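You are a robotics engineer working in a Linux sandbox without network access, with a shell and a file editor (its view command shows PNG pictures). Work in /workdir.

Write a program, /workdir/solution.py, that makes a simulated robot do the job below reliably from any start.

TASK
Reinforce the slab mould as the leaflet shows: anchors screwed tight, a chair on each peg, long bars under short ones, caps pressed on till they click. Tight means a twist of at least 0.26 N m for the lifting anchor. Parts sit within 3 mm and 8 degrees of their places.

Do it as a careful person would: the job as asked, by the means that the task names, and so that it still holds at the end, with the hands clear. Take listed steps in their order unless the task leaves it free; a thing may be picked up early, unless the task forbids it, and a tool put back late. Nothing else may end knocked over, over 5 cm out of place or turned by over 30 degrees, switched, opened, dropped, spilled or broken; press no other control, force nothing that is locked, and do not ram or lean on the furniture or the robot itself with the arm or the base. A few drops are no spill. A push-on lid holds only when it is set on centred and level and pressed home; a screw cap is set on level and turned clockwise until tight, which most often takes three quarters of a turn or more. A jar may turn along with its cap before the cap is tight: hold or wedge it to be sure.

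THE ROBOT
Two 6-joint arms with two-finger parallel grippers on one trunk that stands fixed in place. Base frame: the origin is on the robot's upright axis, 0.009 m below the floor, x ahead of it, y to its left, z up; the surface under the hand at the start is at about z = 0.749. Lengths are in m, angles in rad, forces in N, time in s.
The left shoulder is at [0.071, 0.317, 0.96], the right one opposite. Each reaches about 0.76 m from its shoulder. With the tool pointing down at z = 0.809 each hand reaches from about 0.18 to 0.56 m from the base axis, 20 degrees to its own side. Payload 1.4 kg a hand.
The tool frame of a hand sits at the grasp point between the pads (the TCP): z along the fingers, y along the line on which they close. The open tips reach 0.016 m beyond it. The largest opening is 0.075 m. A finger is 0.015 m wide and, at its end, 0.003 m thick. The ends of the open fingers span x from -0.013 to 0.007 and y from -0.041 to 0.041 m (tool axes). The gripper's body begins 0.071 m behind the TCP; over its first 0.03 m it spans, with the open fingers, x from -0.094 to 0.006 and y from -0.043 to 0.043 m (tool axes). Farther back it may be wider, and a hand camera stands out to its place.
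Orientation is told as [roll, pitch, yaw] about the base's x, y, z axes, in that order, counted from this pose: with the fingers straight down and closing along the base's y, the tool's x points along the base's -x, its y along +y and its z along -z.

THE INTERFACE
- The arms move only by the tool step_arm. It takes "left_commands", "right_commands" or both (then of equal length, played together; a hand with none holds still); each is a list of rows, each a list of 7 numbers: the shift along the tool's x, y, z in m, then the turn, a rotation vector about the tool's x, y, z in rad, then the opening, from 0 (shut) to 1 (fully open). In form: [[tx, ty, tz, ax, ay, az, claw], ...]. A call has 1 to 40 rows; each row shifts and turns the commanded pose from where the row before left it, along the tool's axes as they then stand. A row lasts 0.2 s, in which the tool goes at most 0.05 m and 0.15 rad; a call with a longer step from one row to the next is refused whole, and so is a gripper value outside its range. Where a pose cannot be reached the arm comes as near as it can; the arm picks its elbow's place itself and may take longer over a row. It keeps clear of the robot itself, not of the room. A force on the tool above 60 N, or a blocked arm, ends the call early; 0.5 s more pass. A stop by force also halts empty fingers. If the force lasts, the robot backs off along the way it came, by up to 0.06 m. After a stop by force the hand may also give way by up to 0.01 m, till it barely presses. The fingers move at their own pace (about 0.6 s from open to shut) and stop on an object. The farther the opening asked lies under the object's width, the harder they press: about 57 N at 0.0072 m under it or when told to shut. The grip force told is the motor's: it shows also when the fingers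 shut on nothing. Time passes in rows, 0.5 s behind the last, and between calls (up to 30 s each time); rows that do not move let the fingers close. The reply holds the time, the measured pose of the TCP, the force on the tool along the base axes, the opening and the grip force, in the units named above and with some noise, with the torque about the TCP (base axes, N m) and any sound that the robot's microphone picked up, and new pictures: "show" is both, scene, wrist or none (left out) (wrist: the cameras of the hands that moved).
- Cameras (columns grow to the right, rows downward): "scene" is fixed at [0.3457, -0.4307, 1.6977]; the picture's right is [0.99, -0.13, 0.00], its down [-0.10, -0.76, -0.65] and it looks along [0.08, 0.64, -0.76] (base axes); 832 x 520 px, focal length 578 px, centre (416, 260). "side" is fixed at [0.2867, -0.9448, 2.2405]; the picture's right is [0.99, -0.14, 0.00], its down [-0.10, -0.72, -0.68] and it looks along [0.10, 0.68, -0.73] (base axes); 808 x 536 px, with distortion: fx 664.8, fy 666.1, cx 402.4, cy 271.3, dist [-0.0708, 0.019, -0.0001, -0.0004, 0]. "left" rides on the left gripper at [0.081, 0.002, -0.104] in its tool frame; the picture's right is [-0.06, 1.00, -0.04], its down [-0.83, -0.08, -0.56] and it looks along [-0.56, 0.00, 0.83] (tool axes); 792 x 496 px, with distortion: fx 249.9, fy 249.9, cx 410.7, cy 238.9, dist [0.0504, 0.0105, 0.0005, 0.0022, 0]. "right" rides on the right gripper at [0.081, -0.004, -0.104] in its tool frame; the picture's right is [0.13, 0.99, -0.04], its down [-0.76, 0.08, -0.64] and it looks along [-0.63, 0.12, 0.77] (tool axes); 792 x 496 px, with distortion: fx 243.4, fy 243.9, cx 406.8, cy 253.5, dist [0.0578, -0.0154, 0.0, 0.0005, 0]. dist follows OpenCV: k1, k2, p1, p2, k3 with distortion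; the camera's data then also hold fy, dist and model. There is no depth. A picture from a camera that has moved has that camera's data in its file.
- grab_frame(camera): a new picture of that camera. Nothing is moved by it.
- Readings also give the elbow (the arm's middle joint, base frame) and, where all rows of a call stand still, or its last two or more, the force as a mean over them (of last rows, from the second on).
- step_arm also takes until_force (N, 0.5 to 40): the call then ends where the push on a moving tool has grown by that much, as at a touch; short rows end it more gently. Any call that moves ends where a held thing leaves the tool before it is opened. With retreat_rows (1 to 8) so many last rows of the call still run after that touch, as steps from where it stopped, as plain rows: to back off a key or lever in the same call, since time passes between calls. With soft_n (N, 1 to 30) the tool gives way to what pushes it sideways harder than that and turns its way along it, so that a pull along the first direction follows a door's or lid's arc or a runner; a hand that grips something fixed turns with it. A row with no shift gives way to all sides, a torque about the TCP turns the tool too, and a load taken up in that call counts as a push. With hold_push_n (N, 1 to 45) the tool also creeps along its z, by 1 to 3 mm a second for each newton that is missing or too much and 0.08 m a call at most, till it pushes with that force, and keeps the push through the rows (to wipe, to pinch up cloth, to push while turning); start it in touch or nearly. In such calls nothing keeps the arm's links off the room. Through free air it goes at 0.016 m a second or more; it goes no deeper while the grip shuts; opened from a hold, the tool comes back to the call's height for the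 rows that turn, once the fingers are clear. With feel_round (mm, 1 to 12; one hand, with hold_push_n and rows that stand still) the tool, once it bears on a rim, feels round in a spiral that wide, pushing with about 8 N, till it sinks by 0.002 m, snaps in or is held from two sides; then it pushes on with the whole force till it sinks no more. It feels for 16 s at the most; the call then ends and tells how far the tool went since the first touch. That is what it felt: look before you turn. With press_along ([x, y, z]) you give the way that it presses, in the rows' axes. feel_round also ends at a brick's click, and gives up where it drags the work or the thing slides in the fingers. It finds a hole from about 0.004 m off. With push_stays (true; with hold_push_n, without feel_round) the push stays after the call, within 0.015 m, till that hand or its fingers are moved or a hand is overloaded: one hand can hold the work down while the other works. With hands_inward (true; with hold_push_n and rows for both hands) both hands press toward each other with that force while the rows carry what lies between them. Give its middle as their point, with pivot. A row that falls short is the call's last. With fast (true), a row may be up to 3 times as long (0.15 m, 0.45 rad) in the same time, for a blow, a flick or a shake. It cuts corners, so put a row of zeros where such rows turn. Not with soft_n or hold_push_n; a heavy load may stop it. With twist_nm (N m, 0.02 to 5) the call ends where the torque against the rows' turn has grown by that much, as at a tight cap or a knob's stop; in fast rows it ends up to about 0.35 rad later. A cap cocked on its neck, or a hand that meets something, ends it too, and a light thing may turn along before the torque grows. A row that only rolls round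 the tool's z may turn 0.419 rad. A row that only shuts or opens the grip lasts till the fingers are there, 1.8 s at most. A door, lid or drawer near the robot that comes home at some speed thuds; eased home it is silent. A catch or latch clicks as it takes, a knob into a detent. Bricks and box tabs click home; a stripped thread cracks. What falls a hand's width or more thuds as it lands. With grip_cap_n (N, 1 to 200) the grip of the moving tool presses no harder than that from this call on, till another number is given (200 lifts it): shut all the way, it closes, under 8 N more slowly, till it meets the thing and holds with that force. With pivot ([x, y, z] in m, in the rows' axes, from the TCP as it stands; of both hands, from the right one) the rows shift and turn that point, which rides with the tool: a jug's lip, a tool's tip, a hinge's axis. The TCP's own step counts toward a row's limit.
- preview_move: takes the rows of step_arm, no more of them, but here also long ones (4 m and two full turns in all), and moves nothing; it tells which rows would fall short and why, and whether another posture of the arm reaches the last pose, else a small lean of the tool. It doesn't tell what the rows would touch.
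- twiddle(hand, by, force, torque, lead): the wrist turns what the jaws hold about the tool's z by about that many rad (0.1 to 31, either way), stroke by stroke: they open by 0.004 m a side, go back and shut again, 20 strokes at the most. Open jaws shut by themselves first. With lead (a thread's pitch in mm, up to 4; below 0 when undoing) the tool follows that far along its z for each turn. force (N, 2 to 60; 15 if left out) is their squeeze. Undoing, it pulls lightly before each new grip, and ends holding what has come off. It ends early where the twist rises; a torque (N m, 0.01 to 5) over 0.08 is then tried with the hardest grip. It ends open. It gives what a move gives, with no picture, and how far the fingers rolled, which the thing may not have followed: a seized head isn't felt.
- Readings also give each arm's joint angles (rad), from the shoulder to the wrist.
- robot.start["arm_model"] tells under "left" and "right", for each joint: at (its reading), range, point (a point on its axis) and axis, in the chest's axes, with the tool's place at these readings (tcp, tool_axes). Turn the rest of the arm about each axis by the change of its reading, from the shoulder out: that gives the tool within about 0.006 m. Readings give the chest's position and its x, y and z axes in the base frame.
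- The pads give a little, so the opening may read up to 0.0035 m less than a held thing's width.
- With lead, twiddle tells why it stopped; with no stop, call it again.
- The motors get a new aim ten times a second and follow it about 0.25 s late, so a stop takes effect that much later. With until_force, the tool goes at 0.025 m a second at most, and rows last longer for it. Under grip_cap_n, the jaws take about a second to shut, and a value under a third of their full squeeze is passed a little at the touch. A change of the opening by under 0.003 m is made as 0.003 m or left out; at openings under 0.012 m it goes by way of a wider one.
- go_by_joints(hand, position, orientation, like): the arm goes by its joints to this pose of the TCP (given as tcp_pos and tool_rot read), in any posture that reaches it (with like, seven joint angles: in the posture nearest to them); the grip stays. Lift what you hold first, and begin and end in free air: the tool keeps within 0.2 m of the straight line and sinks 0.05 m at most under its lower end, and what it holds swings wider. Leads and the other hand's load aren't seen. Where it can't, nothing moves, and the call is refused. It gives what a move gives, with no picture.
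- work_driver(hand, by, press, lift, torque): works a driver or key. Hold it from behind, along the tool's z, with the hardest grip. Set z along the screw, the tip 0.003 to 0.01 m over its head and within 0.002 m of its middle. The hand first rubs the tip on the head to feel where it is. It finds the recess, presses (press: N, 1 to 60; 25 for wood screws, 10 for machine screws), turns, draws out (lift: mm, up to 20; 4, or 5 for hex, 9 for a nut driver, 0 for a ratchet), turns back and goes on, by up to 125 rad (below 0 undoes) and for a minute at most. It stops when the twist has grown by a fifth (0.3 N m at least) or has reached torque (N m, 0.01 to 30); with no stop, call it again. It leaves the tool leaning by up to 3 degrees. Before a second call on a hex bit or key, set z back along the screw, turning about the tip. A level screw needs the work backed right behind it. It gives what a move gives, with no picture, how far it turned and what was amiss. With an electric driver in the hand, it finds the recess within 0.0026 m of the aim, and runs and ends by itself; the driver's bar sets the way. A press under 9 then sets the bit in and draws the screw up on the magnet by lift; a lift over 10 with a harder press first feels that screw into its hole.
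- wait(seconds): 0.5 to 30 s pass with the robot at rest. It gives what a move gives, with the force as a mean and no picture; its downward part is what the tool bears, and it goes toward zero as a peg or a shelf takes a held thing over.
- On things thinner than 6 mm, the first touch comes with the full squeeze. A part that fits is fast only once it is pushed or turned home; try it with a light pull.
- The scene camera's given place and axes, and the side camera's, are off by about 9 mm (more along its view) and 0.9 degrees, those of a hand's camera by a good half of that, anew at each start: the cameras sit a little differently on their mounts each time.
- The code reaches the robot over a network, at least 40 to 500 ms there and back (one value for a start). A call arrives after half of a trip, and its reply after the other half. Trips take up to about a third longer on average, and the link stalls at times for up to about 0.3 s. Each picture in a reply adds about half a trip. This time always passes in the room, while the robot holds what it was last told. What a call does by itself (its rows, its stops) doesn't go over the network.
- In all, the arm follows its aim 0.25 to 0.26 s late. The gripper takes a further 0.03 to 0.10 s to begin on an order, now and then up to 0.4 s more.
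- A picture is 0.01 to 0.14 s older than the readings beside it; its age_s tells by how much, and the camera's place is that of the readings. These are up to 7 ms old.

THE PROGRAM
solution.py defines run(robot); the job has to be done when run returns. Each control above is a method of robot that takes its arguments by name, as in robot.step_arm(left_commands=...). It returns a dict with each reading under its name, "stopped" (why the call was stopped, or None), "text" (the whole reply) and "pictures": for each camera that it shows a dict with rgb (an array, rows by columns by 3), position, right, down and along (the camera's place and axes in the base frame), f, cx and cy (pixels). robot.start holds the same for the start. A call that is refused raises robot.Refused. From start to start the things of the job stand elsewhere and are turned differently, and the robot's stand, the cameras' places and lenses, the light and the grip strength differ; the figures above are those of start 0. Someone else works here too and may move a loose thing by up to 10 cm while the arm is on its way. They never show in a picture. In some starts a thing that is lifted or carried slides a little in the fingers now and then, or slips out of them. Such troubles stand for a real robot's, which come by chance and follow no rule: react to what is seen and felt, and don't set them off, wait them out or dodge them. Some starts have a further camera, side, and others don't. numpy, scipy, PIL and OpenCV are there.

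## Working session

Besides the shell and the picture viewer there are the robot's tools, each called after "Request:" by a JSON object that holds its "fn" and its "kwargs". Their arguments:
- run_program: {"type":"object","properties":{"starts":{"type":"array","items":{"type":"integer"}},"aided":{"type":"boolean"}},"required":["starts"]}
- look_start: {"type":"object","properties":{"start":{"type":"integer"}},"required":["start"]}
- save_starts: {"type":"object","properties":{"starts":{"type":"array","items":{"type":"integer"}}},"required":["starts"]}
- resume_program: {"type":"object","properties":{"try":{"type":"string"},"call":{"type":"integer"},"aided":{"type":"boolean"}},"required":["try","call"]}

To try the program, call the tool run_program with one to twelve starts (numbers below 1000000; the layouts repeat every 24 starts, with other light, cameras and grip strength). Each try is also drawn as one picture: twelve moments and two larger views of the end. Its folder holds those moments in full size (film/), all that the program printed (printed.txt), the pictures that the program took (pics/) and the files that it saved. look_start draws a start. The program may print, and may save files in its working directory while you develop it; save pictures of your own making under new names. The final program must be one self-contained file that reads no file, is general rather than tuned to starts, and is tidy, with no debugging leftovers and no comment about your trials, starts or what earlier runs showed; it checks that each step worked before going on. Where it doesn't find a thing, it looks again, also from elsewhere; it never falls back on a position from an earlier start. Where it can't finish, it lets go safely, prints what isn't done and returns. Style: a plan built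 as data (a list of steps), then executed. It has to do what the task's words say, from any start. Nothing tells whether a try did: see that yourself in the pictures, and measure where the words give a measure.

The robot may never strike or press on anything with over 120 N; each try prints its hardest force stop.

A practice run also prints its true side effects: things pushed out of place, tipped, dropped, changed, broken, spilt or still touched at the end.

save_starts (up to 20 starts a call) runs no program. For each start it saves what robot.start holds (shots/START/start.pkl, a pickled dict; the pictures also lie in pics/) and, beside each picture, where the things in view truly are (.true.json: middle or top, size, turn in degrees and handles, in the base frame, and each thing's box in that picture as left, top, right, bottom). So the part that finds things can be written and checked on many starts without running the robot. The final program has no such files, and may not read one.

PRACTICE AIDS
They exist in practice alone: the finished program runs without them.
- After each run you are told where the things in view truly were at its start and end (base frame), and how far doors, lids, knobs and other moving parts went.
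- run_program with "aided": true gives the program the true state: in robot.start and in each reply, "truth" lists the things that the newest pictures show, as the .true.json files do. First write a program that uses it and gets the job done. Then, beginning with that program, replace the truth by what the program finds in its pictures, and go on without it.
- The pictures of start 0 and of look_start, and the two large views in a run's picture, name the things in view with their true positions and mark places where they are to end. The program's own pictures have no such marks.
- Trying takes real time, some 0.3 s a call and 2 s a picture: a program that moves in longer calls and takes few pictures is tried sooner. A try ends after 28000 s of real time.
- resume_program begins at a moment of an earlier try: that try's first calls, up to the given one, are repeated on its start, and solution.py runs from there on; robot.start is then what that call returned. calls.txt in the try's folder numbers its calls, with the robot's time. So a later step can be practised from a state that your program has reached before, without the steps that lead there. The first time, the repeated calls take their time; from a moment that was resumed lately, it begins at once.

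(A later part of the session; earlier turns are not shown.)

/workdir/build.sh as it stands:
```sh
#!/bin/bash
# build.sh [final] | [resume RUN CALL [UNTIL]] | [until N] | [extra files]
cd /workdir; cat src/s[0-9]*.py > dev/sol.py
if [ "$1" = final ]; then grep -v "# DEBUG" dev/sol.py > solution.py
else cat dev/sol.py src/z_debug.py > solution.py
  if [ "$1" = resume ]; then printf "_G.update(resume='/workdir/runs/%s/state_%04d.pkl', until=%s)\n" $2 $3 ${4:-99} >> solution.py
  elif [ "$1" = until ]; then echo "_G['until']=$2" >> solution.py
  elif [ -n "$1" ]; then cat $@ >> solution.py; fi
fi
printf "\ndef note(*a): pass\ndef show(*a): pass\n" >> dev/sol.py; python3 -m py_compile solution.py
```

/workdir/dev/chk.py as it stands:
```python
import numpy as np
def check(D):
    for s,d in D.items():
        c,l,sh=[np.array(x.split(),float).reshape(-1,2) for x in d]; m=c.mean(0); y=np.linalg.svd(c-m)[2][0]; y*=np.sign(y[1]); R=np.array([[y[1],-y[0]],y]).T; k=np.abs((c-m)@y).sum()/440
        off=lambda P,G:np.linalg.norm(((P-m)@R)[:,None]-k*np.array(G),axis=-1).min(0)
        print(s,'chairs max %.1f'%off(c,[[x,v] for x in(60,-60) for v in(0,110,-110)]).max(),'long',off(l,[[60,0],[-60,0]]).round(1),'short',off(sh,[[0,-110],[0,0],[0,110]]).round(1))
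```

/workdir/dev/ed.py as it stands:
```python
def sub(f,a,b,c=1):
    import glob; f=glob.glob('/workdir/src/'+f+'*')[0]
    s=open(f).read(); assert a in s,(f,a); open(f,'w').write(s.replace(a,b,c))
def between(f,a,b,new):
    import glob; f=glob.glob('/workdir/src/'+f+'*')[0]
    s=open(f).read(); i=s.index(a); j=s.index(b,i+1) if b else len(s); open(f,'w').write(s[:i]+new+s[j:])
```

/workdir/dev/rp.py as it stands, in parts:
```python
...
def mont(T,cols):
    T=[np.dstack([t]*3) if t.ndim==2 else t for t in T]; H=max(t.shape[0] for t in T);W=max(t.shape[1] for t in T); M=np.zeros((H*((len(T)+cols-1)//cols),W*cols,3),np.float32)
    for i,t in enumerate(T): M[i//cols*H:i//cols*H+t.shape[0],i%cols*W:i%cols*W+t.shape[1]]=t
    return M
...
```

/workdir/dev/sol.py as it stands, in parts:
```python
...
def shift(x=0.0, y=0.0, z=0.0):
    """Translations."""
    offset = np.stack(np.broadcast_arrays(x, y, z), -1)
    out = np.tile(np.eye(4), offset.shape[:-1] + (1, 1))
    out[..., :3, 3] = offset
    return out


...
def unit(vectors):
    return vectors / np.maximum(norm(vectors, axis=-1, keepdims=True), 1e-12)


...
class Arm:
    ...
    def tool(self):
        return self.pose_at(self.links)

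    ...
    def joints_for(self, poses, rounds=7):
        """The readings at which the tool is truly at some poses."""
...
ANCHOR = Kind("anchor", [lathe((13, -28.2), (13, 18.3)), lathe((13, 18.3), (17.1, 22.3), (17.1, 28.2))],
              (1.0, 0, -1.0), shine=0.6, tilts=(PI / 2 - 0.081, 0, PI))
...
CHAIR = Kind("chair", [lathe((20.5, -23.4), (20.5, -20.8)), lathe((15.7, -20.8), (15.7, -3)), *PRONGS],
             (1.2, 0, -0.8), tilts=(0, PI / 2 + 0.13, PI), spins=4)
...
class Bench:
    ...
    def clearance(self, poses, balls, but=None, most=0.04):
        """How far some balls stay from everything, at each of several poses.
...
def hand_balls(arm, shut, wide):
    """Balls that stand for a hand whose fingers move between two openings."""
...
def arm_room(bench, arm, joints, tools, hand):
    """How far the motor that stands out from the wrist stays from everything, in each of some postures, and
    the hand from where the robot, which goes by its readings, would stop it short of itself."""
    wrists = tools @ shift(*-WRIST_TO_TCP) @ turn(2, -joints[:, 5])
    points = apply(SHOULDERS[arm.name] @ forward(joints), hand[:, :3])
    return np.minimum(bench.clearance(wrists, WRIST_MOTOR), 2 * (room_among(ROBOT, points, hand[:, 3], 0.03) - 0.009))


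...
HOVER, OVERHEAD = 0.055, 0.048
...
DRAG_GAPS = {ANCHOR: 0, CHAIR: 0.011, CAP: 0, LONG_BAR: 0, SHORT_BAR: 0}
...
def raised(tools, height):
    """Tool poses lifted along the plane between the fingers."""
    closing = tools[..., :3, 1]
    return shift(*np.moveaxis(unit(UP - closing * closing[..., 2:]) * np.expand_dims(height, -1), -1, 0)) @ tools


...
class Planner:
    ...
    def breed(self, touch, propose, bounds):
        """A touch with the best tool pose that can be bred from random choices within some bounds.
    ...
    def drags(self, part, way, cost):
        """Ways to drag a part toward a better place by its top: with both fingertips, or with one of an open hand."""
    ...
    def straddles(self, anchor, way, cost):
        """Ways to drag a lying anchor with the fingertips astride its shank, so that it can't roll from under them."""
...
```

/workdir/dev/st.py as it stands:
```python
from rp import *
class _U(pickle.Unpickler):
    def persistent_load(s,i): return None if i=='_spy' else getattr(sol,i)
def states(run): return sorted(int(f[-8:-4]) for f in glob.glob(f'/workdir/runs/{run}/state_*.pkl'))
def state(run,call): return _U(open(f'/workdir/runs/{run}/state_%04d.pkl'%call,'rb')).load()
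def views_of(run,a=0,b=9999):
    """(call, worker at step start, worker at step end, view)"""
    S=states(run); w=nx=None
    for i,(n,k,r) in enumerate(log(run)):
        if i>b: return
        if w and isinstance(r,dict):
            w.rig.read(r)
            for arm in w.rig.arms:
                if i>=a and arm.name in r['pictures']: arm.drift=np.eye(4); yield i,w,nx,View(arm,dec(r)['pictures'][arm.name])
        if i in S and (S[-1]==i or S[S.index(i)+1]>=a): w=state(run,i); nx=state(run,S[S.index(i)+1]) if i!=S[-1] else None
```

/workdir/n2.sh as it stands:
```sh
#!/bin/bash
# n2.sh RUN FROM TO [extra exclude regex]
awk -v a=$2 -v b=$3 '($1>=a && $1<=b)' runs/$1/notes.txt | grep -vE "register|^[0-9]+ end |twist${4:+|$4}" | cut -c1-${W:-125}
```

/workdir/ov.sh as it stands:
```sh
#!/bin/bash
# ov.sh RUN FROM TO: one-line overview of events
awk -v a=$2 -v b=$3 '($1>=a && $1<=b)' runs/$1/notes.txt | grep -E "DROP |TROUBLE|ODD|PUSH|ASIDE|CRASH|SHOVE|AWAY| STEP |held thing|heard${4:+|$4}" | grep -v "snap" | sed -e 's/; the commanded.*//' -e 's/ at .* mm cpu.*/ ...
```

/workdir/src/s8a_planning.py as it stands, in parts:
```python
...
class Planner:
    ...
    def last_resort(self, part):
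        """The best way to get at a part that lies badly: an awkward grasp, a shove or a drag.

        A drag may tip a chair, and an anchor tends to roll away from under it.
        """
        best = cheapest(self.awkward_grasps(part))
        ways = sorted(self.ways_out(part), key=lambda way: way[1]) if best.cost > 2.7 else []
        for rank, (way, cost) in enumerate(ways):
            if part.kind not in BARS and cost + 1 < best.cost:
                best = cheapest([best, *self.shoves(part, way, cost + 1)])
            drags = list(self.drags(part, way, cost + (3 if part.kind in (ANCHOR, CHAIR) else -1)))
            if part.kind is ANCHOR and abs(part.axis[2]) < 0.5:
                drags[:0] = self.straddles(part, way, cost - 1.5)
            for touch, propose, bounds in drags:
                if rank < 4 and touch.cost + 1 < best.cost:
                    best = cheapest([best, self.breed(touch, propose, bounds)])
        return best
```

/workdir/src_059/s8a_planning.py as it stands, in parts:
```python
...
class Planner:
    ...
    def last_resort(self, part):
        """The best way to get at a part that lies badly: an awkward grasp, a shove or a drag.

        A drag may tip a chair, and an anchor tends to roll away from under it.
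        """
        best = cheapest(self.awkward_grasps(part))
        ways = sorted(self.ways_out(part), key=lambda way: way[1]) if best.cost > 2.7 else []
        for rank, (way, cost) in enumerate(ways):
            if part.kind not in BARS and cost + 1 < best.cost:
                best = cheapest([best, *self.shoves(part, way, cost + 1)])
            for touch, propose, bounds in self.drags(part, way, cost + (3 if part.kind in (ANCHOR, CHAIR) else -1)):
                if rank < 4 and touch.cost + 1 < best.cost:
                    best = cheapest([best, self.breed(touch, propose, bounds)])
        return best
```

```bash
cd /workdir/dev; cat > t104.py <<'E'
from st import *
r='060_start435'; S=states(r); w=state(r,S[-1]); b=w.bench; P=w.planner
a=[p for p in b.loose if p.kind is ANCHOR][0]
way=np.array([.066,.2927,0])
def rooms(x):
    balls=hand_balls(x.arm,x.opening,x.opening); o=[]
    for h,s in [(0,0),(.015,0),(.035,0),(HOVER,0),(0,.33),(0,1)]:
        p=shift(*s*x.drag)@raised(x.tool[None],h); j=x.arm.joints_for(p); o.append('%.1f/%.1f'%(b.clearance(p,balls,a,most=.02)[0]*1e3,arm_room(b,x.arm,j,p,balls)[0]*1e3))
    return ' '.join(o)
for st in (.72,.6,.5,.4):
    sol.STRADDLE=st; x=P.breed(*next(P.straddles(a,way,0))); print(st,round(x.cost,1),x.arm.name,'lean %.2f'%x.tool[2,1],'pitch %.2f'%(x.tool[:3,2]@a.axis),'x.axis %.2f'%(x.tool[:3,0]@a.axis),rooms(x))
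for gap in (0,.018):
    sol.DRAG_GAPS[ANCHOR]=gap; x=P.breed(*next(P.drags(a,way,0))); print('drag',gap,round(x.cost,1),'lean %.2f'%x.tool[2,1],'pitch %.2f'%(x.tool[:3,2]@a.axis),'x.axis %.2f'%(x.tool[:3,0]@a.axis),rooms(x))
E
OMP_NUM_THREADS=1 python t104.py
```

```text
0.72 inf left lean -0.26 pitch -0.31 x.axis 0.95 -7.9/-7.2 -8.0/3.8 -2.8/24.1 2.2/40.0 -7.9/1.9 -7.9/28.2
0.6 inf left lean -0.28 pitch -0.28 x.axis 0.96 -7.5/-5.6 -7.5/9.1 -3.4/29.8 1.5/40.0 -7.5/6.0 -7.5/31.2
0.5 inf left lean -0.17 pitch -0.45 x.axis 0.89 -7.2/-6.6 -3.0/8.8 5.0/25.1 11.0/40.0 -7.2/7.6 -7.2/34.3
0.4 inf left lean -0.15 pitch -0.45 x.axis 0.89 -5.6/-5.1 -1.4/10.5 7.0/26.8 13.2/40.0 -5.6/9.2 -5.6/35.1
drag 0 0.8 lean -0.21 pitch -0.61 x.axis 0.75 4.4/4.4 7.6/12.6 13.5/36.9 19.0/40.0 4.4/18.7 4.4/40.0
drag 0.018 3.0 lean -0.25 pitch -0.67 x.axis 0.69 2.7/3.2 5.1/11.1 10.8/36.1 16.2/40.0 2.7/17.6 2.7/40.0
```

```bash
cd /workdir; cp src_059/s8a_planning.py src/; cd dev; python - <<'E'
from ed import *
sub('s8a','''        A drag may tip a chair, and an anchor tends to roll away from under it.''','''        A drag may tip a chair, and an anchor tends to roll away from under it unless it goes lengthwise.''')
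sub('s8a','''            for touch, propose, bounds in self.drags(part, way, cost + (3 if part.kind in (ANCHOR, CHAIR) else -1)):
''','''            unsteady = part.kind is CHAIR or part.kind is ANCHOR and abs(unit(way) @ part.axis) < 0.97
            for touch, propose, bounds in self.drags(part, way, cost + (3 if unsteady else -1)):
''')
E
cd ..; ./build.sh until 2; diff -r src src_059 | grep -c '^[<>]'
```

```text
5
```

Request:
{"fn": "run_program", "kwargs": {"starts": [435,431,434]}}

```text
start 435: the program ran to its end; ended at 2916 s after 693 calls; force stops 0; side effects: none; picture: runs/061_start435/film.png
truly, at the start (base frame, m): bar chair middle [0.559, -0.113, 0.756], turned 174.0 degrees; bar chair middle [0.328, -0.169, 0.756], turned 172.0 degrees; bar chair middle [0.61, -0.311, 0.756], turned 93.0 degrees; bar chair middle [0.275, -0.352, 0.756], turned -20.0 degrees; bar chair middle [0.612, -0.2, 0.756], turned 104.0 degrees; bar chair middle [0.482, -0.251, 0.756], turned 153.0 degrees; short ribbed bar middle [0.494, 0.509, 0.754], turned -103.0 degrees; short ribbed bar middle [0.485, 0.468, 0.754], turned -103.0 degrees; short ribbed bar middle [0.476, 0.426, 0.754], turned -103.0 degrees; long ribbed bar middle [0.467, 0.387, 0.753], turned -103.0 degrees; long ribbed bar middle [0.458, 0.346, 0.753], turned -103.0 degrees; chair cap middle [0.36, -0.232, 0.74], turned 82.0 degrees; chair cap middle [0.407, -0.179, 0.74], turned -43.0 degrees; chair cap middle [0.334, -0.307, 0.74], turned 93.0 degrees; chair cap middle [0.226, -0.097, 0.74], turned 119.0 degrees; chair cap middle [0.471, -0.179, 0.74], turned -116.0 degrees
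truly, at the end (base frame, m): bar chair middle [0.559, -0.113, 0.756], turned 174.0 degrees; bar chair middle [0.328, -0.169, 0.756], turned 172.0 degrees; bar chair middle [0.61, -0.311, 0.756], turned 93.0 degrees; bar chair middle [0.275, -0.352, 0.756], turned -20.0 degrees; bar chair middle [0.612, -0.2, 0.756], turned 104.0 degrees; bar chair middle [0.482, -0.251, 0.756], turned 153.0 degrees; short ribbed bar middle [0.494, 0.509, 0.754], turned -103.0 degrees; short ribbed bar middle [0.485, 0.468, 0.754], turned -103.0 degrees; short ribbed bar middle [0.476, 0.426, 0.754], turned -103.0 degrees; long ribbed bar middle [0.46, 0.383, 0.757], turned -105.0 degrees; long ribbed bar middle [0.458, 0.346, 0.753], turned -103.0 degrees; chair cap middle [0.36, -0.232, 0.74], turned 82.0 degrees; chair cap middle [0.407, -0.179, 0.74], turned -43.0 degrees; chair cap middle [0.334, -0.307, 0.74], turned 93.0 degrees; chair cap middle [0.226, -0.097, 0.74], turned 119.0 degrees; chair cap middle [0.471, -0.179, 0.74], turned -116.0 degrees
Stopped: the anchor was not found. Not done: anchor at 0, 55 mm; chair at 60, 0 mm; chair at 60, -110 mm; chair at 60, 110 mm; chair at -60, 0 mm; chair at -60, -110 mm; chair at -60, 110 mm; long bar at 60, 0 mm; long bar at -60, 0 mm; short bar at 0, -110 mm; short bar at 0, 0 mm; short bar at 0, 110 mm; cap at 60, 0 mm; cap at 60, -110 mm; cap at 60, 110 mm; cap at -60, 0 mm; cap at -60, -110 mm; cap at -60, 110 mm.

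start 431: the program ran to its end; ended at 1060 s after 340 calls; force stops 0; side effects: none; picture: runs/061_start431/film.png
truly, at the start (base frame, m): bar chair middle [0.555, -0.155, 0.766], turned -135.0 degrees; bar chair middle [0.427, -0.37, 0.766], turned -31.0 degrees; bar chair middle [0.553, -0.249, 0.766], turned 49.0 degrees; bar chair middle [0.42, -0.235, 0.766], turned 101.0 degrees; bar chair middle [0.28, -0.436, 0.766], turned -177.0 degrees; bar chair middle [0.38, -0.323, 0.766], turned 36.0 degrees; short ribbed bar middle [0.448, 0.438, 0.763], turned -97.0 degrees; short ribbed bar middle [0.442, 0.394, 0.763], turned -97.0 degrees; short ribbed bar middle [0.437, 0.353, 0.763], turned -97.0 degrees; long ribbed bar middle [0.432, 0.308, 0.763], turned -97.0 degrees; long ribbed bar middle [0.426, 0.265, 0.763], turned -97.0 degrees; chair cap middle [0.34, -0.41, 0.749], turned -104.0 degrees; chair cap middle [0.625, -0.374, 0.749], turned 74.0 degrees; chair cap middle [0.402, -0.509, 0.749], turned 174.0 degrees; chair cap middle [0.182, -0.254, 0.749], turned -4.0 degrees; chair cap middle [0.276, -0.305, 0.749], turned 149.0 degrees
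truly, at the end (base frame, m): bar chair middle [0.555, -0.155, 0.766], turned -135.0 degrees; bar chair middle [0.427, -0.37, 0.766], turned -31.0 degrees; bar chair middle [0.553, -0.249, 0.766], turned 49.0 degrees; bar chair middle [0.42, -0.235, 0.766], turned 101.0 degrees; bar chair middle [0.28, -0.436, 0.766], turned -177.0 degrees; bar chair middle [0.38, -0.323, 0.766], turned 36.0 degrees; short ribbed bar middle [0.448, 0.438, 0.763], turned -97.0 degrees; short ribbed bar middle [0.442, 0.394, 0.763], turned -97.0 degrees; short ribbed bar middle [0.437, 0.353, 0.763], turned -97.0 degrees; long ribbed bar middle [0.431, 0.309, 0.763], turned -96.0 degrees; long ribbed bar middle [0.426, 0.265, 0.763], turned -97.0 degrees; chair cap middle [0.34, -0.41, 0.749], turned -104.0 degrees; chair cap middle [0.625, -0.374, 0.749], turned 74.0 degrees; chair cap middle [0.402, -0.509, 0.749], turned 174.0 degrees; chair cap middle [0.182, -0.256, 0.749], turned -5.0 degrees; chair cap middle [0.276, -0.305, 0.749], turned 149.0 degrees
Stopped: debug end. Not done: chair at 60, 0 mm; chair at 60, -110 mm; chair at 60, 110 mm; chair at -60, 0 mm; chair at -60, -110 mm; chair at -60, 110 mm; long bar at 60, 0 mm; long bar at -60, 0 mm; short bar at 0, -110 mm; short bar at 0, 0 mm; short bar at 0, 110 mm; cap at 60, 0 mm; cap at 60, -110 mm; cap at 60, 110 mm; cap at -60, 0 mm; cap at -60, -110 mm; cap at -60, 110 mm.

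start 434: the program ran to its end; ended at 1037 s after 367 calls; force stops 0; side effects: none; picture: runs/061_start434/film.png
truly, at the start (base frame, m): bar chair middle [0.633, 0.108, 0.772], turned 163.0 degrees; bar chair middle [0.318, -0.2, 0.772], turned -141.0 degrees; bar chair middle [0.513, -0.246, 0.772], turned 169.0 degrees; bar chair middle [0.699, -0.168, 0.772], turned 131.0 degrees; bar chair middle [0.448, -0.379, 0.772], turned -96.0 degrees; bar chair middle [0.429, -0.26, 0.772], turned -116.0 degrees; short ribbed bar middle [0.415, 0.489, 0.754], turned -93.0 degrees; short ribbed bar middle [0.424, 0.416, 0.769], turned -85.0 degrees; short ribbed bar middle [0.428, 0.378, 0.769], turned -85.0 degrees; long ribbed bar middle [0.424, 0.339, 0.769], turned -84.0 degrees; long ribbed bar middle [0.405, 0.25, 0.754], turned -84.0 degrees; chair cap middle [0.676, -0.286, 0.757], turned 71.0 degrees; chair cap middle [0.341, -0.305, 0.757], turned -48.0 degrees; chair cap middle [0.743, -0.36, 0.757], turned -123.0 degrees; chair cap middle [0.672, -0.113, 0.757], turned -155.0 degrees; chair cap middle [0.425, -0.202, 0.757], turned 16.0 degrees
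truly, at the end (base frame, m): bar chair middle [0.633, 0.108, 0.772], turned 163.0 degrees; bar chair middle [0.318, -0.2, 0.772], turned -141.0 degrees; bar chair middle [0.513, -0.246, 0.772], turned 169.0 degrees; bar chair middle [0.699, -0.168, 0.772], turned 131.0 degrees; bar chair middle [0.448, -0.379, 0.772], turned -96.0 degrees; bar chair middle [0.429, -0.26, 0.772], turned -116.0 degrees; short ribbed bar middle [0.415, 0.489, 0.754], turned -93.0 degrees; short ribbed bar middle [0.424, 0.416, 0.769], turned -85.0 degrees; short ribbed bar middle [0.428, 0.378, 0.769], turned -85.0 degrees; long ribbed bar middle [0.423, 0.34, 0.769], turned -84.0 degrees; long ribbed bar middle [0.405, 0.25, 0.754], turned -84.0 degrees; chair cap middle [0.676, -0.286, 0.757], turned 71.0 degrees; chair cap middle [0.341, -0.305, 0.757], turned -48.0 degrees; chair cap middle [0.743, -0.36, 0.757], turned -123.0 degrees; chair cap middle [0.409, -0.322, 0.757], turned 94.0 degrees; chair cap middle [0.425, -0.202, 0.757], turned 16.0 degrees
Stopped: debug end. Not done: chair at 60, 0 mm; chair at 60, -110 mm; chair at 60, 110 mm; chair at -60, 0 mm; chair at -60, -110 mm; chair at -60, 110 mm; long bar at 60, 0 mm; long bar at -60, 0 mm; short bar at 0, -110 mm; short bar at 0, 0 mm; short bar at 0, 110 mm; cap at 60, 0 mm; cap at 60, -110 mm; cap at 60, 110 mm; cap at -60, 0 mm; cap at -60, -110 mm; cap at -60, 110 mm.
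```

```bash
cd /workdir; cp final_059.py solution.py; for s in 435 431 434; do echo "== $s"; N=22 ./ov.sh 061_start$s 0 9999 ' drag | shove ' | sed -e 's/ STEP [0-9]* / /g' | cut -c1-1200; done; W=110 ./n2.sh 061_start435 145 175 | head -30
```

```text
== 435
52 anchor|52 ODD 0.80 right [0.19 -0.183 0.746] [0 0 0]|152 anchor|152 PUSH 4.01 left [0.202 0.039 0.746] [0.02 0.088 -0]|162 drag [19.8 87.8 -0.0] [11.4 104.7 -7.7]|176 ODD inf left [0.19 0.062 0.746] [0 0 0]|183 TROUBLE no way was found to get at the anchor |183 PUSH 14.70 right [0.191 0.062 0.746] [0.015 -0.003 0]|198 drag [14.6 -3.3 0.0] [16.3 -12.1 2.9]|209 SHOVE 10.14 left [0.199 0.052 0.746] [0.003 -0.015 0]|222 shove [2.6 -14.8 0.0] [3.2 -14.5 -3.0] 15 15|244 SHOVE 10.30 left [0.197 0.054 0.746] [0.008 -0.013 0]|257 shove [8.0 -12.7 0.0] [9.7 -13.5 -2.1] 15 15|260  stopped in row 35 (left hand): the held thing left the tool|262  long bar is not where it was |272 SHOVE 8.41 left [0.205 0.041 0.746] [0.013 0.059 -0]|286  heard: thud, thud|286 shove [13.2 58.5 -0.0] [12.2 61.3 -5.5] 48 48|339  anchor was not found |375  anchor was not found |409  anchor was not found |445  anchor was not found 
== 431
54 anchor|156 anchor|156 SHOVE 3.02 left [0.219 -0.179 0.756] [0.037 -0.047 0]|170 shove [37.0 -47.2 0.0] [37.4 -46.2 -2.3] 48 48|194 ODD 1.03 right [0.219 -0.215 0.756] [0 0 0]|225  anchor is not where it was |339 chair
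== 434
52 anchor|64  stopped in row 23 (right hand): the held thing left the tool|66  anchor is not where it was |107  anchor is held so that it can't be put there |200 anchor|200 ASIDE 1.74 right [0.673 -0.113 0.756] [0 0 0]|227 SHOVE 3.51 left [0.636 -0.043 0.763] [0.013 -0.134 0]|246 shove [12.7 -134.4 0.0] [15.1 -135.3 10.0] 105 105|270 ODD 1.44 right [0.7 -0.088 0.763] [0 0 0]|282  anchor has slid in the fingers |366 chair
145 servo 2 [-1.0 -0.8 0.0 -0.5 -2.1 83.5] [4.1 -3.0 0.6]
145 stroke 32 1.47 [0.09 -0.02 0.8] [4.1 -3.0 0.6] [-1.1 0.455 0.039] True
152 inspect anchor 0.74 493 [-0.2 0.0 -1.9 -9.1 -1.3 -0.0]
152 SITS anchor [-0.2 -0.0 -1.6 -8.6 -3.3 -0.0]
152 STEP 1 anchor at 0, 55 mm cpu 117.47
152 LEG left inf True [0.202 0.039 0.746] [0.416 0.161 0.781]
152 PUSH 4.01 left [0.202 0.039 0.746] [-0.9 0.3 2.4 0.1 -0.5 0.7] [0.02 0.088 -0]
154 sight anchor 0.81 200 [-1.0 -0.3 0.0 0.0 -0.0 -11.1]
155 servo 0.00 [0.1 1.9 -1.7 9.2 2.1 7.4] [2.2 -1.4 0.8]
156 servo 0.00 [-0.0 0.3 -0.2 2.8 -1.2 -3.3] [0.0 1.7 1.3]
157 servo 0.00 [-0.2 0.6 -0.7 0.9 -0.0 -5.2] [0.4 0.7 1.3]
158 servo 0.00 [0.1 0.2 -0.2 -0.1 0.3 1.9] [0.9 -1.6 -2.6]
159 servo 0.00 [1.5 -1.1 1.4 -6.0 -2.9 1.7] [0.8 0.7 2.4]
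160 servo 0.00 [-0.4 1.1 -0.6 0.6 3.0 0.6] [0.6 0.8 0.9]
161 servo 5.50 [-3.0 2.4 0.2 12.8 10.6 0.7] [-0.7 1.2 6.8]
162 drag [19.8 87.8 -0.0] [11.4 104.7 -7.7]
172 search ['anchor'] [('anchor', 0.47), ('anchor', 0.38), ('anchor', 0.28)]
```

```bash
cd /workdir; cp src_059/s8a_planning.py src/; ./build.sh final; cmp solution.py final_059.py && echo identical
```

```text
identical
```

Request:
{"fn": "run_program", "kwargs": {"starts": [438,439,440,441,442,443,444]}}

```text
start 438: the program ran to its end; ended at 2051 s after 954 calls; force stops 0; side effects: none; picture: runs/062_start438/film.png
truly, at the start (base frame, m): bar chair middle [0.359, -0.312, 0.757], turned 60.0 degrees; bar chair middle [0.615, -0.14, 0.757], turned 65.0 degrees; bar chair middle [0.425, -0.363, 0.757], turned 71.0 degrees; bar chair middle [0.692, -0.142, 0.757], turned -22.0 degrees; bar chair middle [0.379, -0.205, 0.757], turned 130.0 degrees; bar chair middle [0.542, -0.258, 0.757], turned 10.0 degrees; short ribbed bar middle [0.484, 0.566, 0.754], turned -95.0 degrees; short ribbed bar middle [0.481, 0.528, 0.754], turned -95.0 degrees; short ribbed bar middle [0.478, 0.489, 0.754], turned -95.0 degrees; long ribbed bar middle [0.474, 0.45, 0.754], turned -95.0 degrees; long ribbed bar middle [0.471, 0.41, 0.754], turned -95.0 degrees; chair cap middle [0.495, -0.09, 0.742], turned 93.0 degrees; chair cap middle [0.311, -0.034, 0.742], turned 176.0 degrees; chair cap middle [0.434, -0.115, 0.742], turned 11.0 degrees; chair cap middle [0.364, -0.077, 0.742], turned -125.0 degrees; chair cap middle [0.272, 0.272, 0.742], turned 133.0 degrees
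truly, at the end (base frame, m): bar chair middle [0.517, 0.26, 0.777], turned 174.0 degrees; bar chair middle [0.383, 0.057, 0.777], turned 176.0 degrees; bar chair middle [0.391, 0.164, 0.777], turned 175.0 degrees; bar chair middle [0.4, 0.271, 0.777], turned -5.0 degrees; bar chair middle [0.508, 0.155, 0.777], turned -97.0 degrees; bar chair middle [0.498, 0.048, 0.777], turned -5.0 degrees; short ribbed bar middle [0.44, 0.053, 0.788], turned -95.0 degrees; short ribbed bar middle [0.449, 0.159, 0.788], turned -95.0 degrees; short ribbed bar middle [0.458, 0.266, 0.788], turned -95.0 degrees; long ribbed bar middle [0.508, 0.155, 0.778], turned -5.0 degrees; long ribbed bar middle [0.392, 0.165, 0.778], turned 175.0 degrees; chair cap middle [0.4, 0.271, 0.801], turned -4.0 degrees; chair cap middle [0.498, 0.048, 0.801], turned -2.0 degrees; chair cap middle [0.391, 0.164, 0.801], turned -21.0 degrees; chair cap middle [0.508, 0.155, 0.801], turned 32.0 degrees; chair cap middle [0.517, 0.26, 0.801], turned -150.0 degrees

start 439: the program ran to its end; ended at 2135 s after 1015 calls; force stops 0; side effects: none; picture: runs/062_start439/film.png
truly, at the start (base frame, m): bar chair middle [0.632, 0.206, 0.767], turned 58.0 degrees; bar chair middle [0.631, -0.019, 0.767], turned -98.0 degrees; bar chair middle [0.274, 0.339, 0.767], turned 23.0 degrees; bar chair middle [0.443, -0.128, 0.767], turned -8.0 degrees; bar chair middle [0.628, 0.121, 0.767], turned 113.0 degrees; bar chair middle [0.263, 0.061, 0.767], turned -8.0 degrees; short ribbed bar middle [0.384, 0.78, 0.765], turned -84.0 degrees; short ribbed bar middle [0.388, 0.741, 0.765], turned -84.0 degrees; short ribbed bar middle [0.393, 0.7, 0.765], turned -84.0 degrees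; long ribbed bar middle [0.397, 0.662, 0.765], turned -84.0 degrees; long ribbed bar middle [0.402, 0.623, 0.765], turned -84.0 degrees; chair cap middle [0.562, 0.179, 0.752], turned -97.0 degrees; chair cap middle [0.45, 0.058, 0.752], turned 165.0 degrees; chair cap middle [0.326, 0.009, 0.752], turned 112.0 degrees; chair cap middle [0.383, 0.124, 0.752], turned 28.0 degrees; chair cap middle [0.287, 0.148, 0.752], turned -179.0 degrees
truly, at the end (base frame, m): bar chair middle [0.371, 0.366, 0.788], turned -175.0 degrees; bar chair middle [0.382, 0.257, 0.788], turned -83.0 degrees; bar chair middle [0.359, 0.474, 0.788], turned -83.0 degrees; bar chair middle [0.5, 0.271, 0.788], turned 6.0 degrees; bar chair middle [0.476, 0.488, 0.788], turned -173.0 degrees; bar chair middle [0.489, 0.38, 0.788], turned 6.0 degrees; short ribbed bar middle [0.43, 0.373, 0.799], turned -84.0 degrees; short ribbed bar middle [0.443, 0.263, 0.799], turned -83.0 degrees; short ribbed bar middle [0.419, 0.481, 0.799], turned -84.0 degrees; long ribbed bar middle [0.371, 0.366, 0.789], turned 6.0 degrees; long ribbed bar middle [0.488, 0.379, 0.789], turned -174.0 degrees; chair cap middle [0.359, 0.474, 0.813], turned -18.0 degrees; chair cap middle [0.5, 0.271, 0.813], turned 108.0 degrees; chair cap middle [0.371, 0.366, 0.813], turned 171.0 degrees; chair cap middle [0.489, 0.38, 0.813], turned -164.0 degrees; chair cap middle [0.476, 0.488, 0.813], turned 80.0 degrees

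start 440: the program ran to its end; ended at 2523 s after 1132 calls; force stops 0; side effects: none; picture: runs/062_start440/film.png
truly, at the start (base frame, m): bar chair middle [0.292, -0.242, 0.765], turned 39.0 degrees; bar chair middle [0.734, -0.204, 0.765], turned 112.0 degrees; bar chair middle [0.615, -0.355, 0.765], turned 47.0 degrees; bar chair middle [0.473, -0.284, 0.765], turned 167.0 degrees; bar chair middle [0.392, -0.407, 0.765], turned 61.0 degrees; bar chair middle [0.369, -0.324, 0.765], turned -167.0 degrees; short ribbed bar middle [0.457, 0.409, 0.762], turned -92.0 degrees; short ribbed bar middle [0.456, 0.37, 0.762], turned -92.0 degrees; short ribbed bar middle [0.455, 0.33, 0.762], turned -92.0 degrees; long ribbed bar middle [0.454, 0.288, 0.762], turned -92.0 degrees; long ribbed bar middle [0.452, 0.248, 0.762], turned -92.0 degrees; chair cap middle [0.49, -0.415, 0.749], turned 79.0 degrees; chair cap middle [0.641, -0.193, 0.749], turned -136.0 degrees; chair cap middle [0.709, -0.442, 0.749], turned 80.0 degrees; chair cap middle [0.391, -0.232, 0.749], turned 148.0 degrees; chair cap middle [0.478, -0.476, 0.749], turned 98.0 degrees
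truly, at the end (base frame, m): bar chair middle [0.381, -0.11, 0.786], turned 179.0 degrees; bar chair middle [0.387, 0.112, 0.786], turned 88.0 degrees; bar chair middle [0.509, 0.109, 0.786], turned 88.0 degrees; bar chair middle [0.501, -0.113, 0.786], turned -2.0 degrees; bar chair middle [0.385, 0.002, 0.786], turned 89.0 degrees; bar chair middle [0.506, -0.003, 0.786], turned -92.0 degrees; short ribbed bar middle [0.442, -0.111, 0.797], turned -91.0 degrees; short ribbed bar middle [0.445, -0.001, 0.797], turned -92.0 degrees; short ribbed bar middle [0.45, 0.111, 0.797], turned -92.0 degrees; long ribbed bar middle [0.506, -0.002, 0.787], turned 178.0 degrees; long ribbed bar middle [0.384, 0.001, 0.787], turned 178.0 degrees; chair cap middle [0.506, -0.003, 0.811], turned 136.0 degrees; chair cap middle [0.381, -0.11, 0.811], turned -34.0 degrees; chair cap middle [0.387, 0.112, 0.811], turned -168.0 degrees; chair cap middle [0.501, -0.113, 0.811], turned -21.0 degrees; chair cap middle [0.385, 0.002, 0.811], turned -162.0 degrees

start 441: the program ran to its end; ended at 2092 s after 836 calls; force stops 0; side effects: none; picture: runs/062_start441/film.png
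truly, at the start (base frame, m): bar chair middle [0.563, -0.29, 0.769], turned 69.0 degrees; bar chair middle [0.564, -0.373, 0.769], turned 158.0 degrees; bar chair middle [0.337, -0.567, 0.769], turned -120.0 degrees; bar chair middle [0.271, -0.472, 0.769], turned -10.0 degrees; bar chair middle [0.534, -0.503, 0.769], turned -47.0 degrees; bar chair middle [0.44, -0.579, 0.769], turned -115.0 degrees; short ribbed bar middle [0.405, 0.151, 0.766], turned -92.0 degrees; short ribbed bar middle [0.403, 0.111, 0.766], turned -92.0 degrees; short ribbed bar middle [0.402, 0.07, 0.766], turned -92.0 degrees; long ribbed bar middle [0.4, 0.029, 0.766], turned -92.0 degrees; long ribbed bar middle [0.399, -0.012, 0.766], turned -92.0 degrees; chair cap middle [0.311, -0.619, 0.753], turned 157.0 degrees; chair cap middle [0.655, -0.571, 0.753], turned -173.0 degrees; chair cap middle [0.56, -0.585, 0.753], turned -10.0 degrees; chair cap middle [0.497, -0.637, 0.753], turned 114.0 degrees; chair cap middle [0.227, -0.609, 0.753], turned -136.0 degrees
truly, at the end (base frame, m): bar chair middle [0.328, -0.257, 0.79], turned 88.0 degrees; bar chair middle [0.332, -0.145, 0.79], turned 178.0 degrees; bar chair middle [0.451, -0.262, 0.79], turned -92.0 degrees; bar chair middle [0.323, -0.371, 0.79], turned 178.0 degrees; bar chair middle [0.455, -0.149, 0.79], turned 88.0 degrees; bar chair middle [0.447, -0.375, 0.79], turned -92.0 degrees; short ribbed bar middle [0.39, -0.26, 0.801], turned -91.0 degrees; short ribbed bar middle [0.387, -0.373, 0.801], turned -92.0 degrees; short ribbed bar middle [0.394, -0.147, 0.801], turned -92.0 degrees; long ribbed bar middle [0.327, -0.258, 0.791], turned -2.0 degrees; long ribbed bar middle [0.451, -0.261, 0.791], turned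 -2.0 degrees; chair cap middle [0.447, -0.375, 0.816], turned -116.0 degrees; chair cap middle [0.332, -0.145, 0.816], turned -34.0 degrees; chair cap middle [0.323, -0.371, 0.816], turned 66.0 degrees; chair cap middle [0.328, -0.257, 0.816], turned 49.0 degrees; chair cap middle [0.451, -0.262, 0.816], turned 88.0 degrees

start 442: the program ran to its end; ended at 2207 s after 980 calls; force stops 0; side effects: none; picture: runs/062_start442/film.png
truly, at the start (base frame, m): bar chair middle [0.587, -0.092, 0.761], turned -123.0 degrees; bar chair middle [0.691, -0.235, 0.761], turned -152.0 degrees; bar chair middle [0.534, -0.18, 0.761], turned 110.0 degrees; bar chair middle [0.51, -0.402, 0.761], turned -21.0 degrees; bar chair middle [0.268, -0.155, 0.761], turned 79.0 degrees; bar chair middle [0.64, -0.372, 0.761], turned -77.0 degrees; short ribbed bar middle [0.402, 0.482, 0.758], turned -90.0 degrees; short ribbed bar middle [0.402, 0.443, 0.758], turned -90.0 degrees; short ribbed bar middle [0.402, 0.404, 0.758], turned -90.0 degrees; long ribbed bar middle [0.402, 0.364, 0.758], turned -90.0 degrees; long ribbed bar middle [0.402, 0.325, 0.758], turned -90.0 degrees; chair cap middle [0.211, -0.036, 0.746], turned -106.0 degrees; chair cap middle [0.565, -0.012, 0.746], turned -86.0 degrees; chair cap middle [0.21, -0.143, 0.746], turned 177.0 degrees; chair cap middle [0.404, -0.193, 0.746], turned -13.0 degrees; chair cap middle [0.34, -0.181, 0.746], turned -121.0 degrees
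truly, at the end (base frame, m): bar chair middle [0.345, -0.035, 0.781], turned 0.0 degrees; bar chair middle [0.343, 0.181, 0.781], turned -179.0 degrees; bar chair middle [0.344, 0.072, 0.781], turned 89.0 degrees; bar chair middle [0.461, -0.035, 0.781], turned 90.0 degrees; bar chair middle [0.461, 0.073, 0.781], turned 90.0 degrees; bar chair middle [0.461, 0.18, 0.781], turned -1.0 degrees; short ribbed bar middle [0.403, -0.035, 0.792], turned -90.0 degrees; short ribbed bar middle [0.404, 0.073, 0.792], turned -90.0 degrees; short ribbed bar middle [0.403, 0.181, 0.792], turned -90.0 degrees; long ribbed bar middle [0.462, 0.072, 0.783], turned -180.0 degrees; long ribbed bar middle [0.344, 0.072, 0.783], turned -180.0 degrees; chair cap middle [0.345, -0.035, 0.806], turned -64.0 degrees; chair cap middle [0.343, 0.181, 0.806], turned 49.0 degrees; chair cap middle [0.344, 0.072, 0.806], turned -158.0 degrees; chair cap middle [0.461, -0.035, 0.806], turned -92.0 degrees; chair cap middle [0.461, 0.073, 0.806], turned -88.0 degrees

start 443: the program ran to its end; ended at 1938 s after 896 calls; force stops 0; side effects: none; picture: runs/062_start443/film.png
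truly, at the start (base frame, m): bar chair middle [0.549, -0.068, 0.769], turned -14.0 degrees; bar chair middle [0.406, -0.127, 0.769], turned -136.0 degrees; bar chair middle [0.416, -0.214, 0.769], turned 180.0 degrees; bar chair middle [0.255, -0.025, 0.769], turned 110.0 degrees; bar chair middle [0.613, 0.138, 0.769], turned -142.0 degrees; bar chair middle [0.313, -0.199, 0.769], turned -160.0 degrees; short ribbed bar middle [0.523, 0.589, 0.752], turned 94.0 degrees; short ribbed bar middle [0.459, 0.522, 0.767], turned -93.0 degrees; short ribbed bar middle [0.457, 0.482, 0.767], turned -93.0 degrees; long ribbed bar middle [0.459, 0.429, 0.767], turned -92.0 degrees; long ribbed bar middle [0.391, 0.352, 0.752], turned -92.0 degrees; chair cap middle [0.276, -0.11, 0.755], turned -163.0 degrees; chair cap middle [0.536, -0.29, 0.755], turned 1.0 degrees; chair cap middle [0.353, -0.078, 0.755], turned 15.0 degrees; chair cap middle [0.33, -0.342, 0.755], turned 167.0 degrees; chair cap middle [0.253, 0.054, 0.755], turned -92.0 degrees
truly, at the end (base frame, m): bar chair middle [0.376, 0.054, 0.789], turned -2.0 degrees; bar chair middle [0.496, 0.151, 0.789], turned 177.0 degrees; bar chair middle [0.382, 0.156, 0.789], turned -93.0 degrees; bar chair middle [0.502, 0.254, 0.789], turned 177.0 degrees; bar chair middle [0.388, 0.261, 0.789], turned 177.0 degrees; bar chair middle [0.489, 0.047, 0.789], turned -94.0 degrees; short ribbed bar middle [0.444, 0.258, 0.8], turned 87.0 degrees; short ribbed bar middle [0.432, 0.051, 0.8], turned -93.0 degrees; short ribbed bar middle [0.44, 0.154, 0.8], turned -93.0 degrees; long ribbed bar middle [0.496, 0.15, 0.791], turned 176.0 degrees; long ribbed bar middle [0.381, 0.158, 0.791], turned -3.0 degrees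; chair cap middle [0.489, 0.047, 0.813], turned 176.0 degrees; chair cap middle [0.376, 0.054, 0.813], turned 34.0 degrees; chair cap middle [0.496, 0.151, 0.813], turned 154.0 degrees; chair cap middle [0.382, 0.156, 0.813], turned -172.0 degrees; chair cap middle [0.388, 0.261, 0.813], turned 33.0 degrees

start 444: the program ran to its end; ended at 2131 s after 919 calls; force stops 0; side effects: none; picture: runs/062_start444/film.png
truly, at the start (base frame, m): bar chair middle [0.667, -0.289, 0.756], turned 13.0 degrees; bar chair middle [0.319, -0.373, 0.756], turned 144.0 degrees; bar chair middle [0.455, -0.242, 0.756], turned -105.0 degrees; bar chair middle [0.591, -0.033, 0.756], turned -130.0 degrees; bar chair middle [0.572, -0.178, 0.756], turned -149.0 degrees; bar chair middle [0.436, -0.455, 0.756], turned -59.0 degrees; short ribbed bar middle [0.429, 0.441, 0.753], turned -93.0 degrees; short ribbed bar middle [0.427, 0.4, 0.753], turned -93.0 degrees; short ribbed bar middle [0.424, 0.357, 0.753], turned -93.0 degrees; long ribbed bar middle [0.422, 0.315, 0.753], turned -93.0 degrees; long ribbed bar middle [0.42, 0.272, 0.753], turned -93.0 degrees; chair cap middle [0.354, -0.309, 0.739], turned -9.0 degrees; chair cap middle [0.305, -0.509, 0.739], turned 133.0 degrees; chair cap middle [0.397, -0.227, 0.739], turned 135.0 degrees; chair cap middle [0.198, -0.252, 0.739], turned 162.0 degrees; chair cap middle [0.311, -0.267, 0.739], turned -56.0 degrees
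truly, at the end (base frame, m): bar chair middle [0.477, 0.14, 0.778], turned 87.0 degrees; bar chair middle [0.463, -0.094, 0.778], turned -3.0 degrees; bar chair middle [0.342, 0.031, 0.778], turned -2.0 degrees; bar chair middle [0.349, 0.147, 0.778], turned -94.0 degrees; bar chair middle [0.335, -0.088, 0.778], turned -94.0 degrees; bar chair middle [0.47, 0.024, 0.778], turned -3.0 degrees; short ribbed bar middle [0.4, -0.091, 0.79], turned -93.0 degrees; short ribbed bar middle [0.407, 0.027, 0.79], turned -94.0 degrees; short ribbed bar middle [0.413, 0.143, 0.79], turned -93.0 degrees; long ribbed bar middle [0.47, 0.023, 0.78], turned -3.0 degrees; long ribbed bar middle [0.342, 0.03, 0.78], turned 177.0 degrees; chair cap middle [0.463, -0.094, 0.805], turned -164.0 degrees; chair cap middle [0.477, 0.14, 0.805], turned 167.0 degrees; chair cap middle [0.342, 0.031, 0.805], turned -54.0 degrees; chair cap middle [0.349, 0.147, 0.805], turned 109.0 degrees; chair cap middle [0.47, 0.024, 0.805], turned -143.0 degrees
```

```bash
cd /workdir/dev; python - <<'E'
from chk import *
check({438:("517 260 383 57 391 164 400 271 508 155 498 48","508 155 392 165","440 53 449 159 458 266"),
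439:("371 366 382 257 359 474 500 271 476 488 489 380","371 366 488 379","430 373 443 263 419 481"),
440:("381 -110 387 112 509 109 501 -113 385 2 506 -3","506 -2 384 1","442 -111 445 -1 450 111"),
441:("328 -257 332 -145 451 -262 323 -371 455 -149 447 -375","327 -258 451 -261","390 -260 387 -373 394 -147"),
442:("345 -35 343 181 344 72 461 -35 461 73 461 180","462 72 344 72","403 -35 404 73 403 181"),
443:("376 54 496 151 382 156 502 254 388 261 489 47","496 150 381 158","444 258 432 51 440 154"),
444:("477 140 463 -94 342 31 349 147 335 -88 470 24","470 23 342 30","400 -91 407 27 413 143")})
E
wc -c ../runs/059_*/printed.txt ../runs/062_*/printed.txt | awk '{printf "%s ", $1}'; echo; cat ends.py; python ends.py 062 438:0.450:0.160 439:0.429:0.373 440:0.444:0 441:0.39:-0.26 442:0.403:0.073 443:0.439:0.154 444:0.406:0.027 && cp ../v/a.png ../v/b.png; python ends.py 059 431:0.397:0.024 432:0.411:0.413 433:0.391:0.252 434:0.459:0.049 436:0.531:-0.16 437:0.401:-0.007
```

```text
438 chairs max 1.0 long [0.9 1.1] short [0.7 0.5 0.6]
439 chairs max 2.1 long [1.1 1.3] short [2.7 0.6 0.9]
440 chairs max 1.2 long [0.7 0.5] short [1.1 0.5 1.6]
441 chairs max 0.8 long [1.3 0.9] short [2.2 0.7 0.4]
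442 chairs max 1.3 long [1.3 0.4] short [0.4 1.5 1.5]
443 chairs max 1.5 long [0.5 1.2] short [1.2 1.2 1.5]
444 chairs max 1.6 long [0.6 0.9] short [1.7 1.1 1.5]
0 0 0 0 436 0 0 0 0 0 0 0 0 0 436 
import sys,glob,json,cv2,numpy as np
from rp import mont
T=[]
for a in sys.argv[2:]:
    s,x,y=a.split(':'); P=np.array([float(x),float(y),.8]); best=None
    for f in sorted(glob.glob(f'../runs/{sys.argv[1]}_start{s}/pics/*.json'),key=lambda f:int(f.split('/')[-1].split('_')[0]))[-1:]:
        im=cv2.imread(f[:-5]+'.png')[...,::-1]; im=cv2.resize(im,(475,298),interpolation=cv2.INTER_AREA); im=(255*(im/255.)**.75).astype(np.uint8).copy(); cv2.putText(im,s,(4,18),0,.6,(255,0,0),2); T.append(im)
cv2.imwrite('../v/a.png',mont(T,3).astype(np.uint8)[...,::-1])
```

```bash
cd /workdir/dev && python - <<'E'
import glob,cv2,numpy as np
from rp import mont
for name,R in (('a',['059_start%d'%s for s in (431,432,433,434,436,437)]),('b',['062_start%d'%s for s in range(438,445)])):
    T=[]
    for r in R:
        im=cv2.imread(sorted(glob.glob(f'../runs/{r}/film/11_*'))[0]); h=cv2.cvtColor(im,cv2.COLOR_BGR2HSV)
        m=((h[...,0]<13)&(h[...,1]>165)&(h[...,2]>110)).astype(np.float32); y=((h[...,0]>19)&(h[...,0]<34)&(h[...,1]>150)).astype(np.float32)
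        s=cv2.GaussianBlur(m,(0,0),22)*cv2.GaussianBlur(y,(0,0),22); cy,cx=np.unravel_index(s.argmax(),s.shape)
        t=cv2.resize(cv2.getRectSubPix(im,(170,150),(float(cx),float(cy))),(306,270),interpolation=cv2.INTER_CUBIC); t=(255*(t/255.)**.8).astype(np.uint8).copy(); cv2.putText(t,r[-3:],(4,18),0,.6,(0,0,255),2); T.append(t)
    globals().setdefault('A',[]).extend(T)
cv2.imwrite('../v/a.png',mont(A,5).astype(np.uint8))
E
```

```text
(no output)
```

View /workdir/v/a.png

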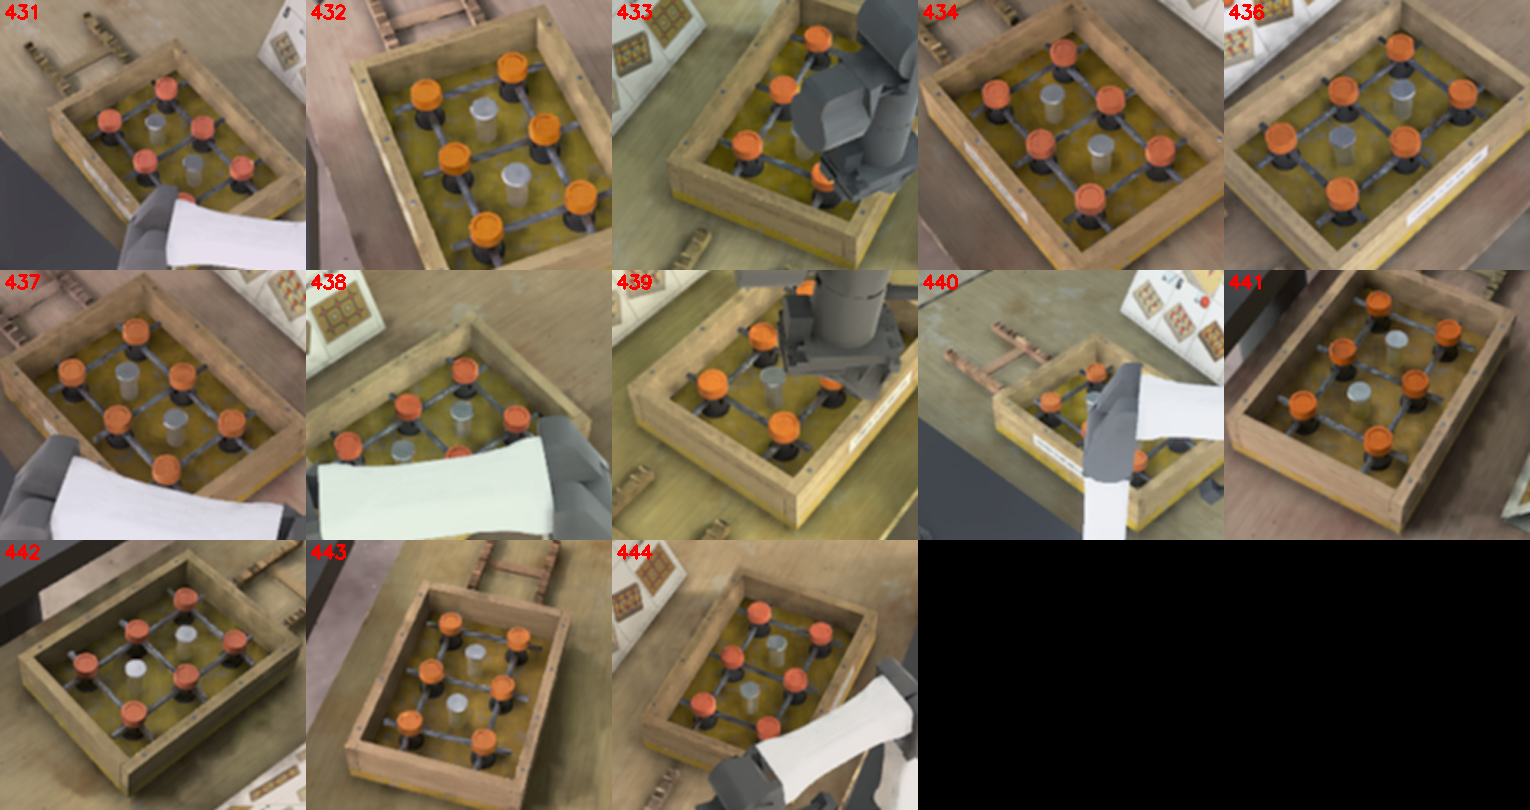

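```bash
cd /workdir/dev && python - <<'E'
import glob,cv2,numpy as np
from rp import mont
T=[]
for k in (-2,-1):
  for r in ('059_start433','062_start438','062_start439','062_start440'):
    f=sorted(glob.glob(f'../runs/{r}/pics/*.png'),key=lambda f:int(f.split('/')[-1].split('_')[0]))[k]
    t=cv2.resize(cv2.imread(f),(396,248),interpolation=cv2.INTER_AREA); t=(255*(t/255.)**.8).astype(np.uint8).copy(); cv2.putText(t,r[-3:],(4,18),0,.6,(0,0,255),2); T.append(t)
cv2.imwrite('../v/a.png',mont(T,4).astype(np.uint8))
E
cd ..; cmp solution.py final_059.py && cmp solution.py runs/062_start444/solution.py && echo "final file is the tried one"; grep -nE "^(import|from) " solution.py | tr '\n' ' '; grep -ciE "truth|trial|debug|pickle|open\(" solution.py; grep -c "held thing" runs/058_*/notes.txt | tr '\n' ' '
```

```text
final file is the tried one
7:import itertools 8:from dataclasses import dataclass, field, replace 9:from functools import cached_property 11:import cv2 12:import numpy as np 13:from numpy.linalg import inv, norm 14:from scipy.linalg import block_diag 15:from scipy.spatial.transform import Rotation 0
runs/058_start419/notes.txt:0 runs/058_start421/notes.txt:4 runs/058_start426/notes.txt:0 runs/058_start427/notes.txt:0 runs/058_start428/notes.txt:1 runs/058_start429/notes.txt:3 runs/058_start430/notes.txt:1 
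```

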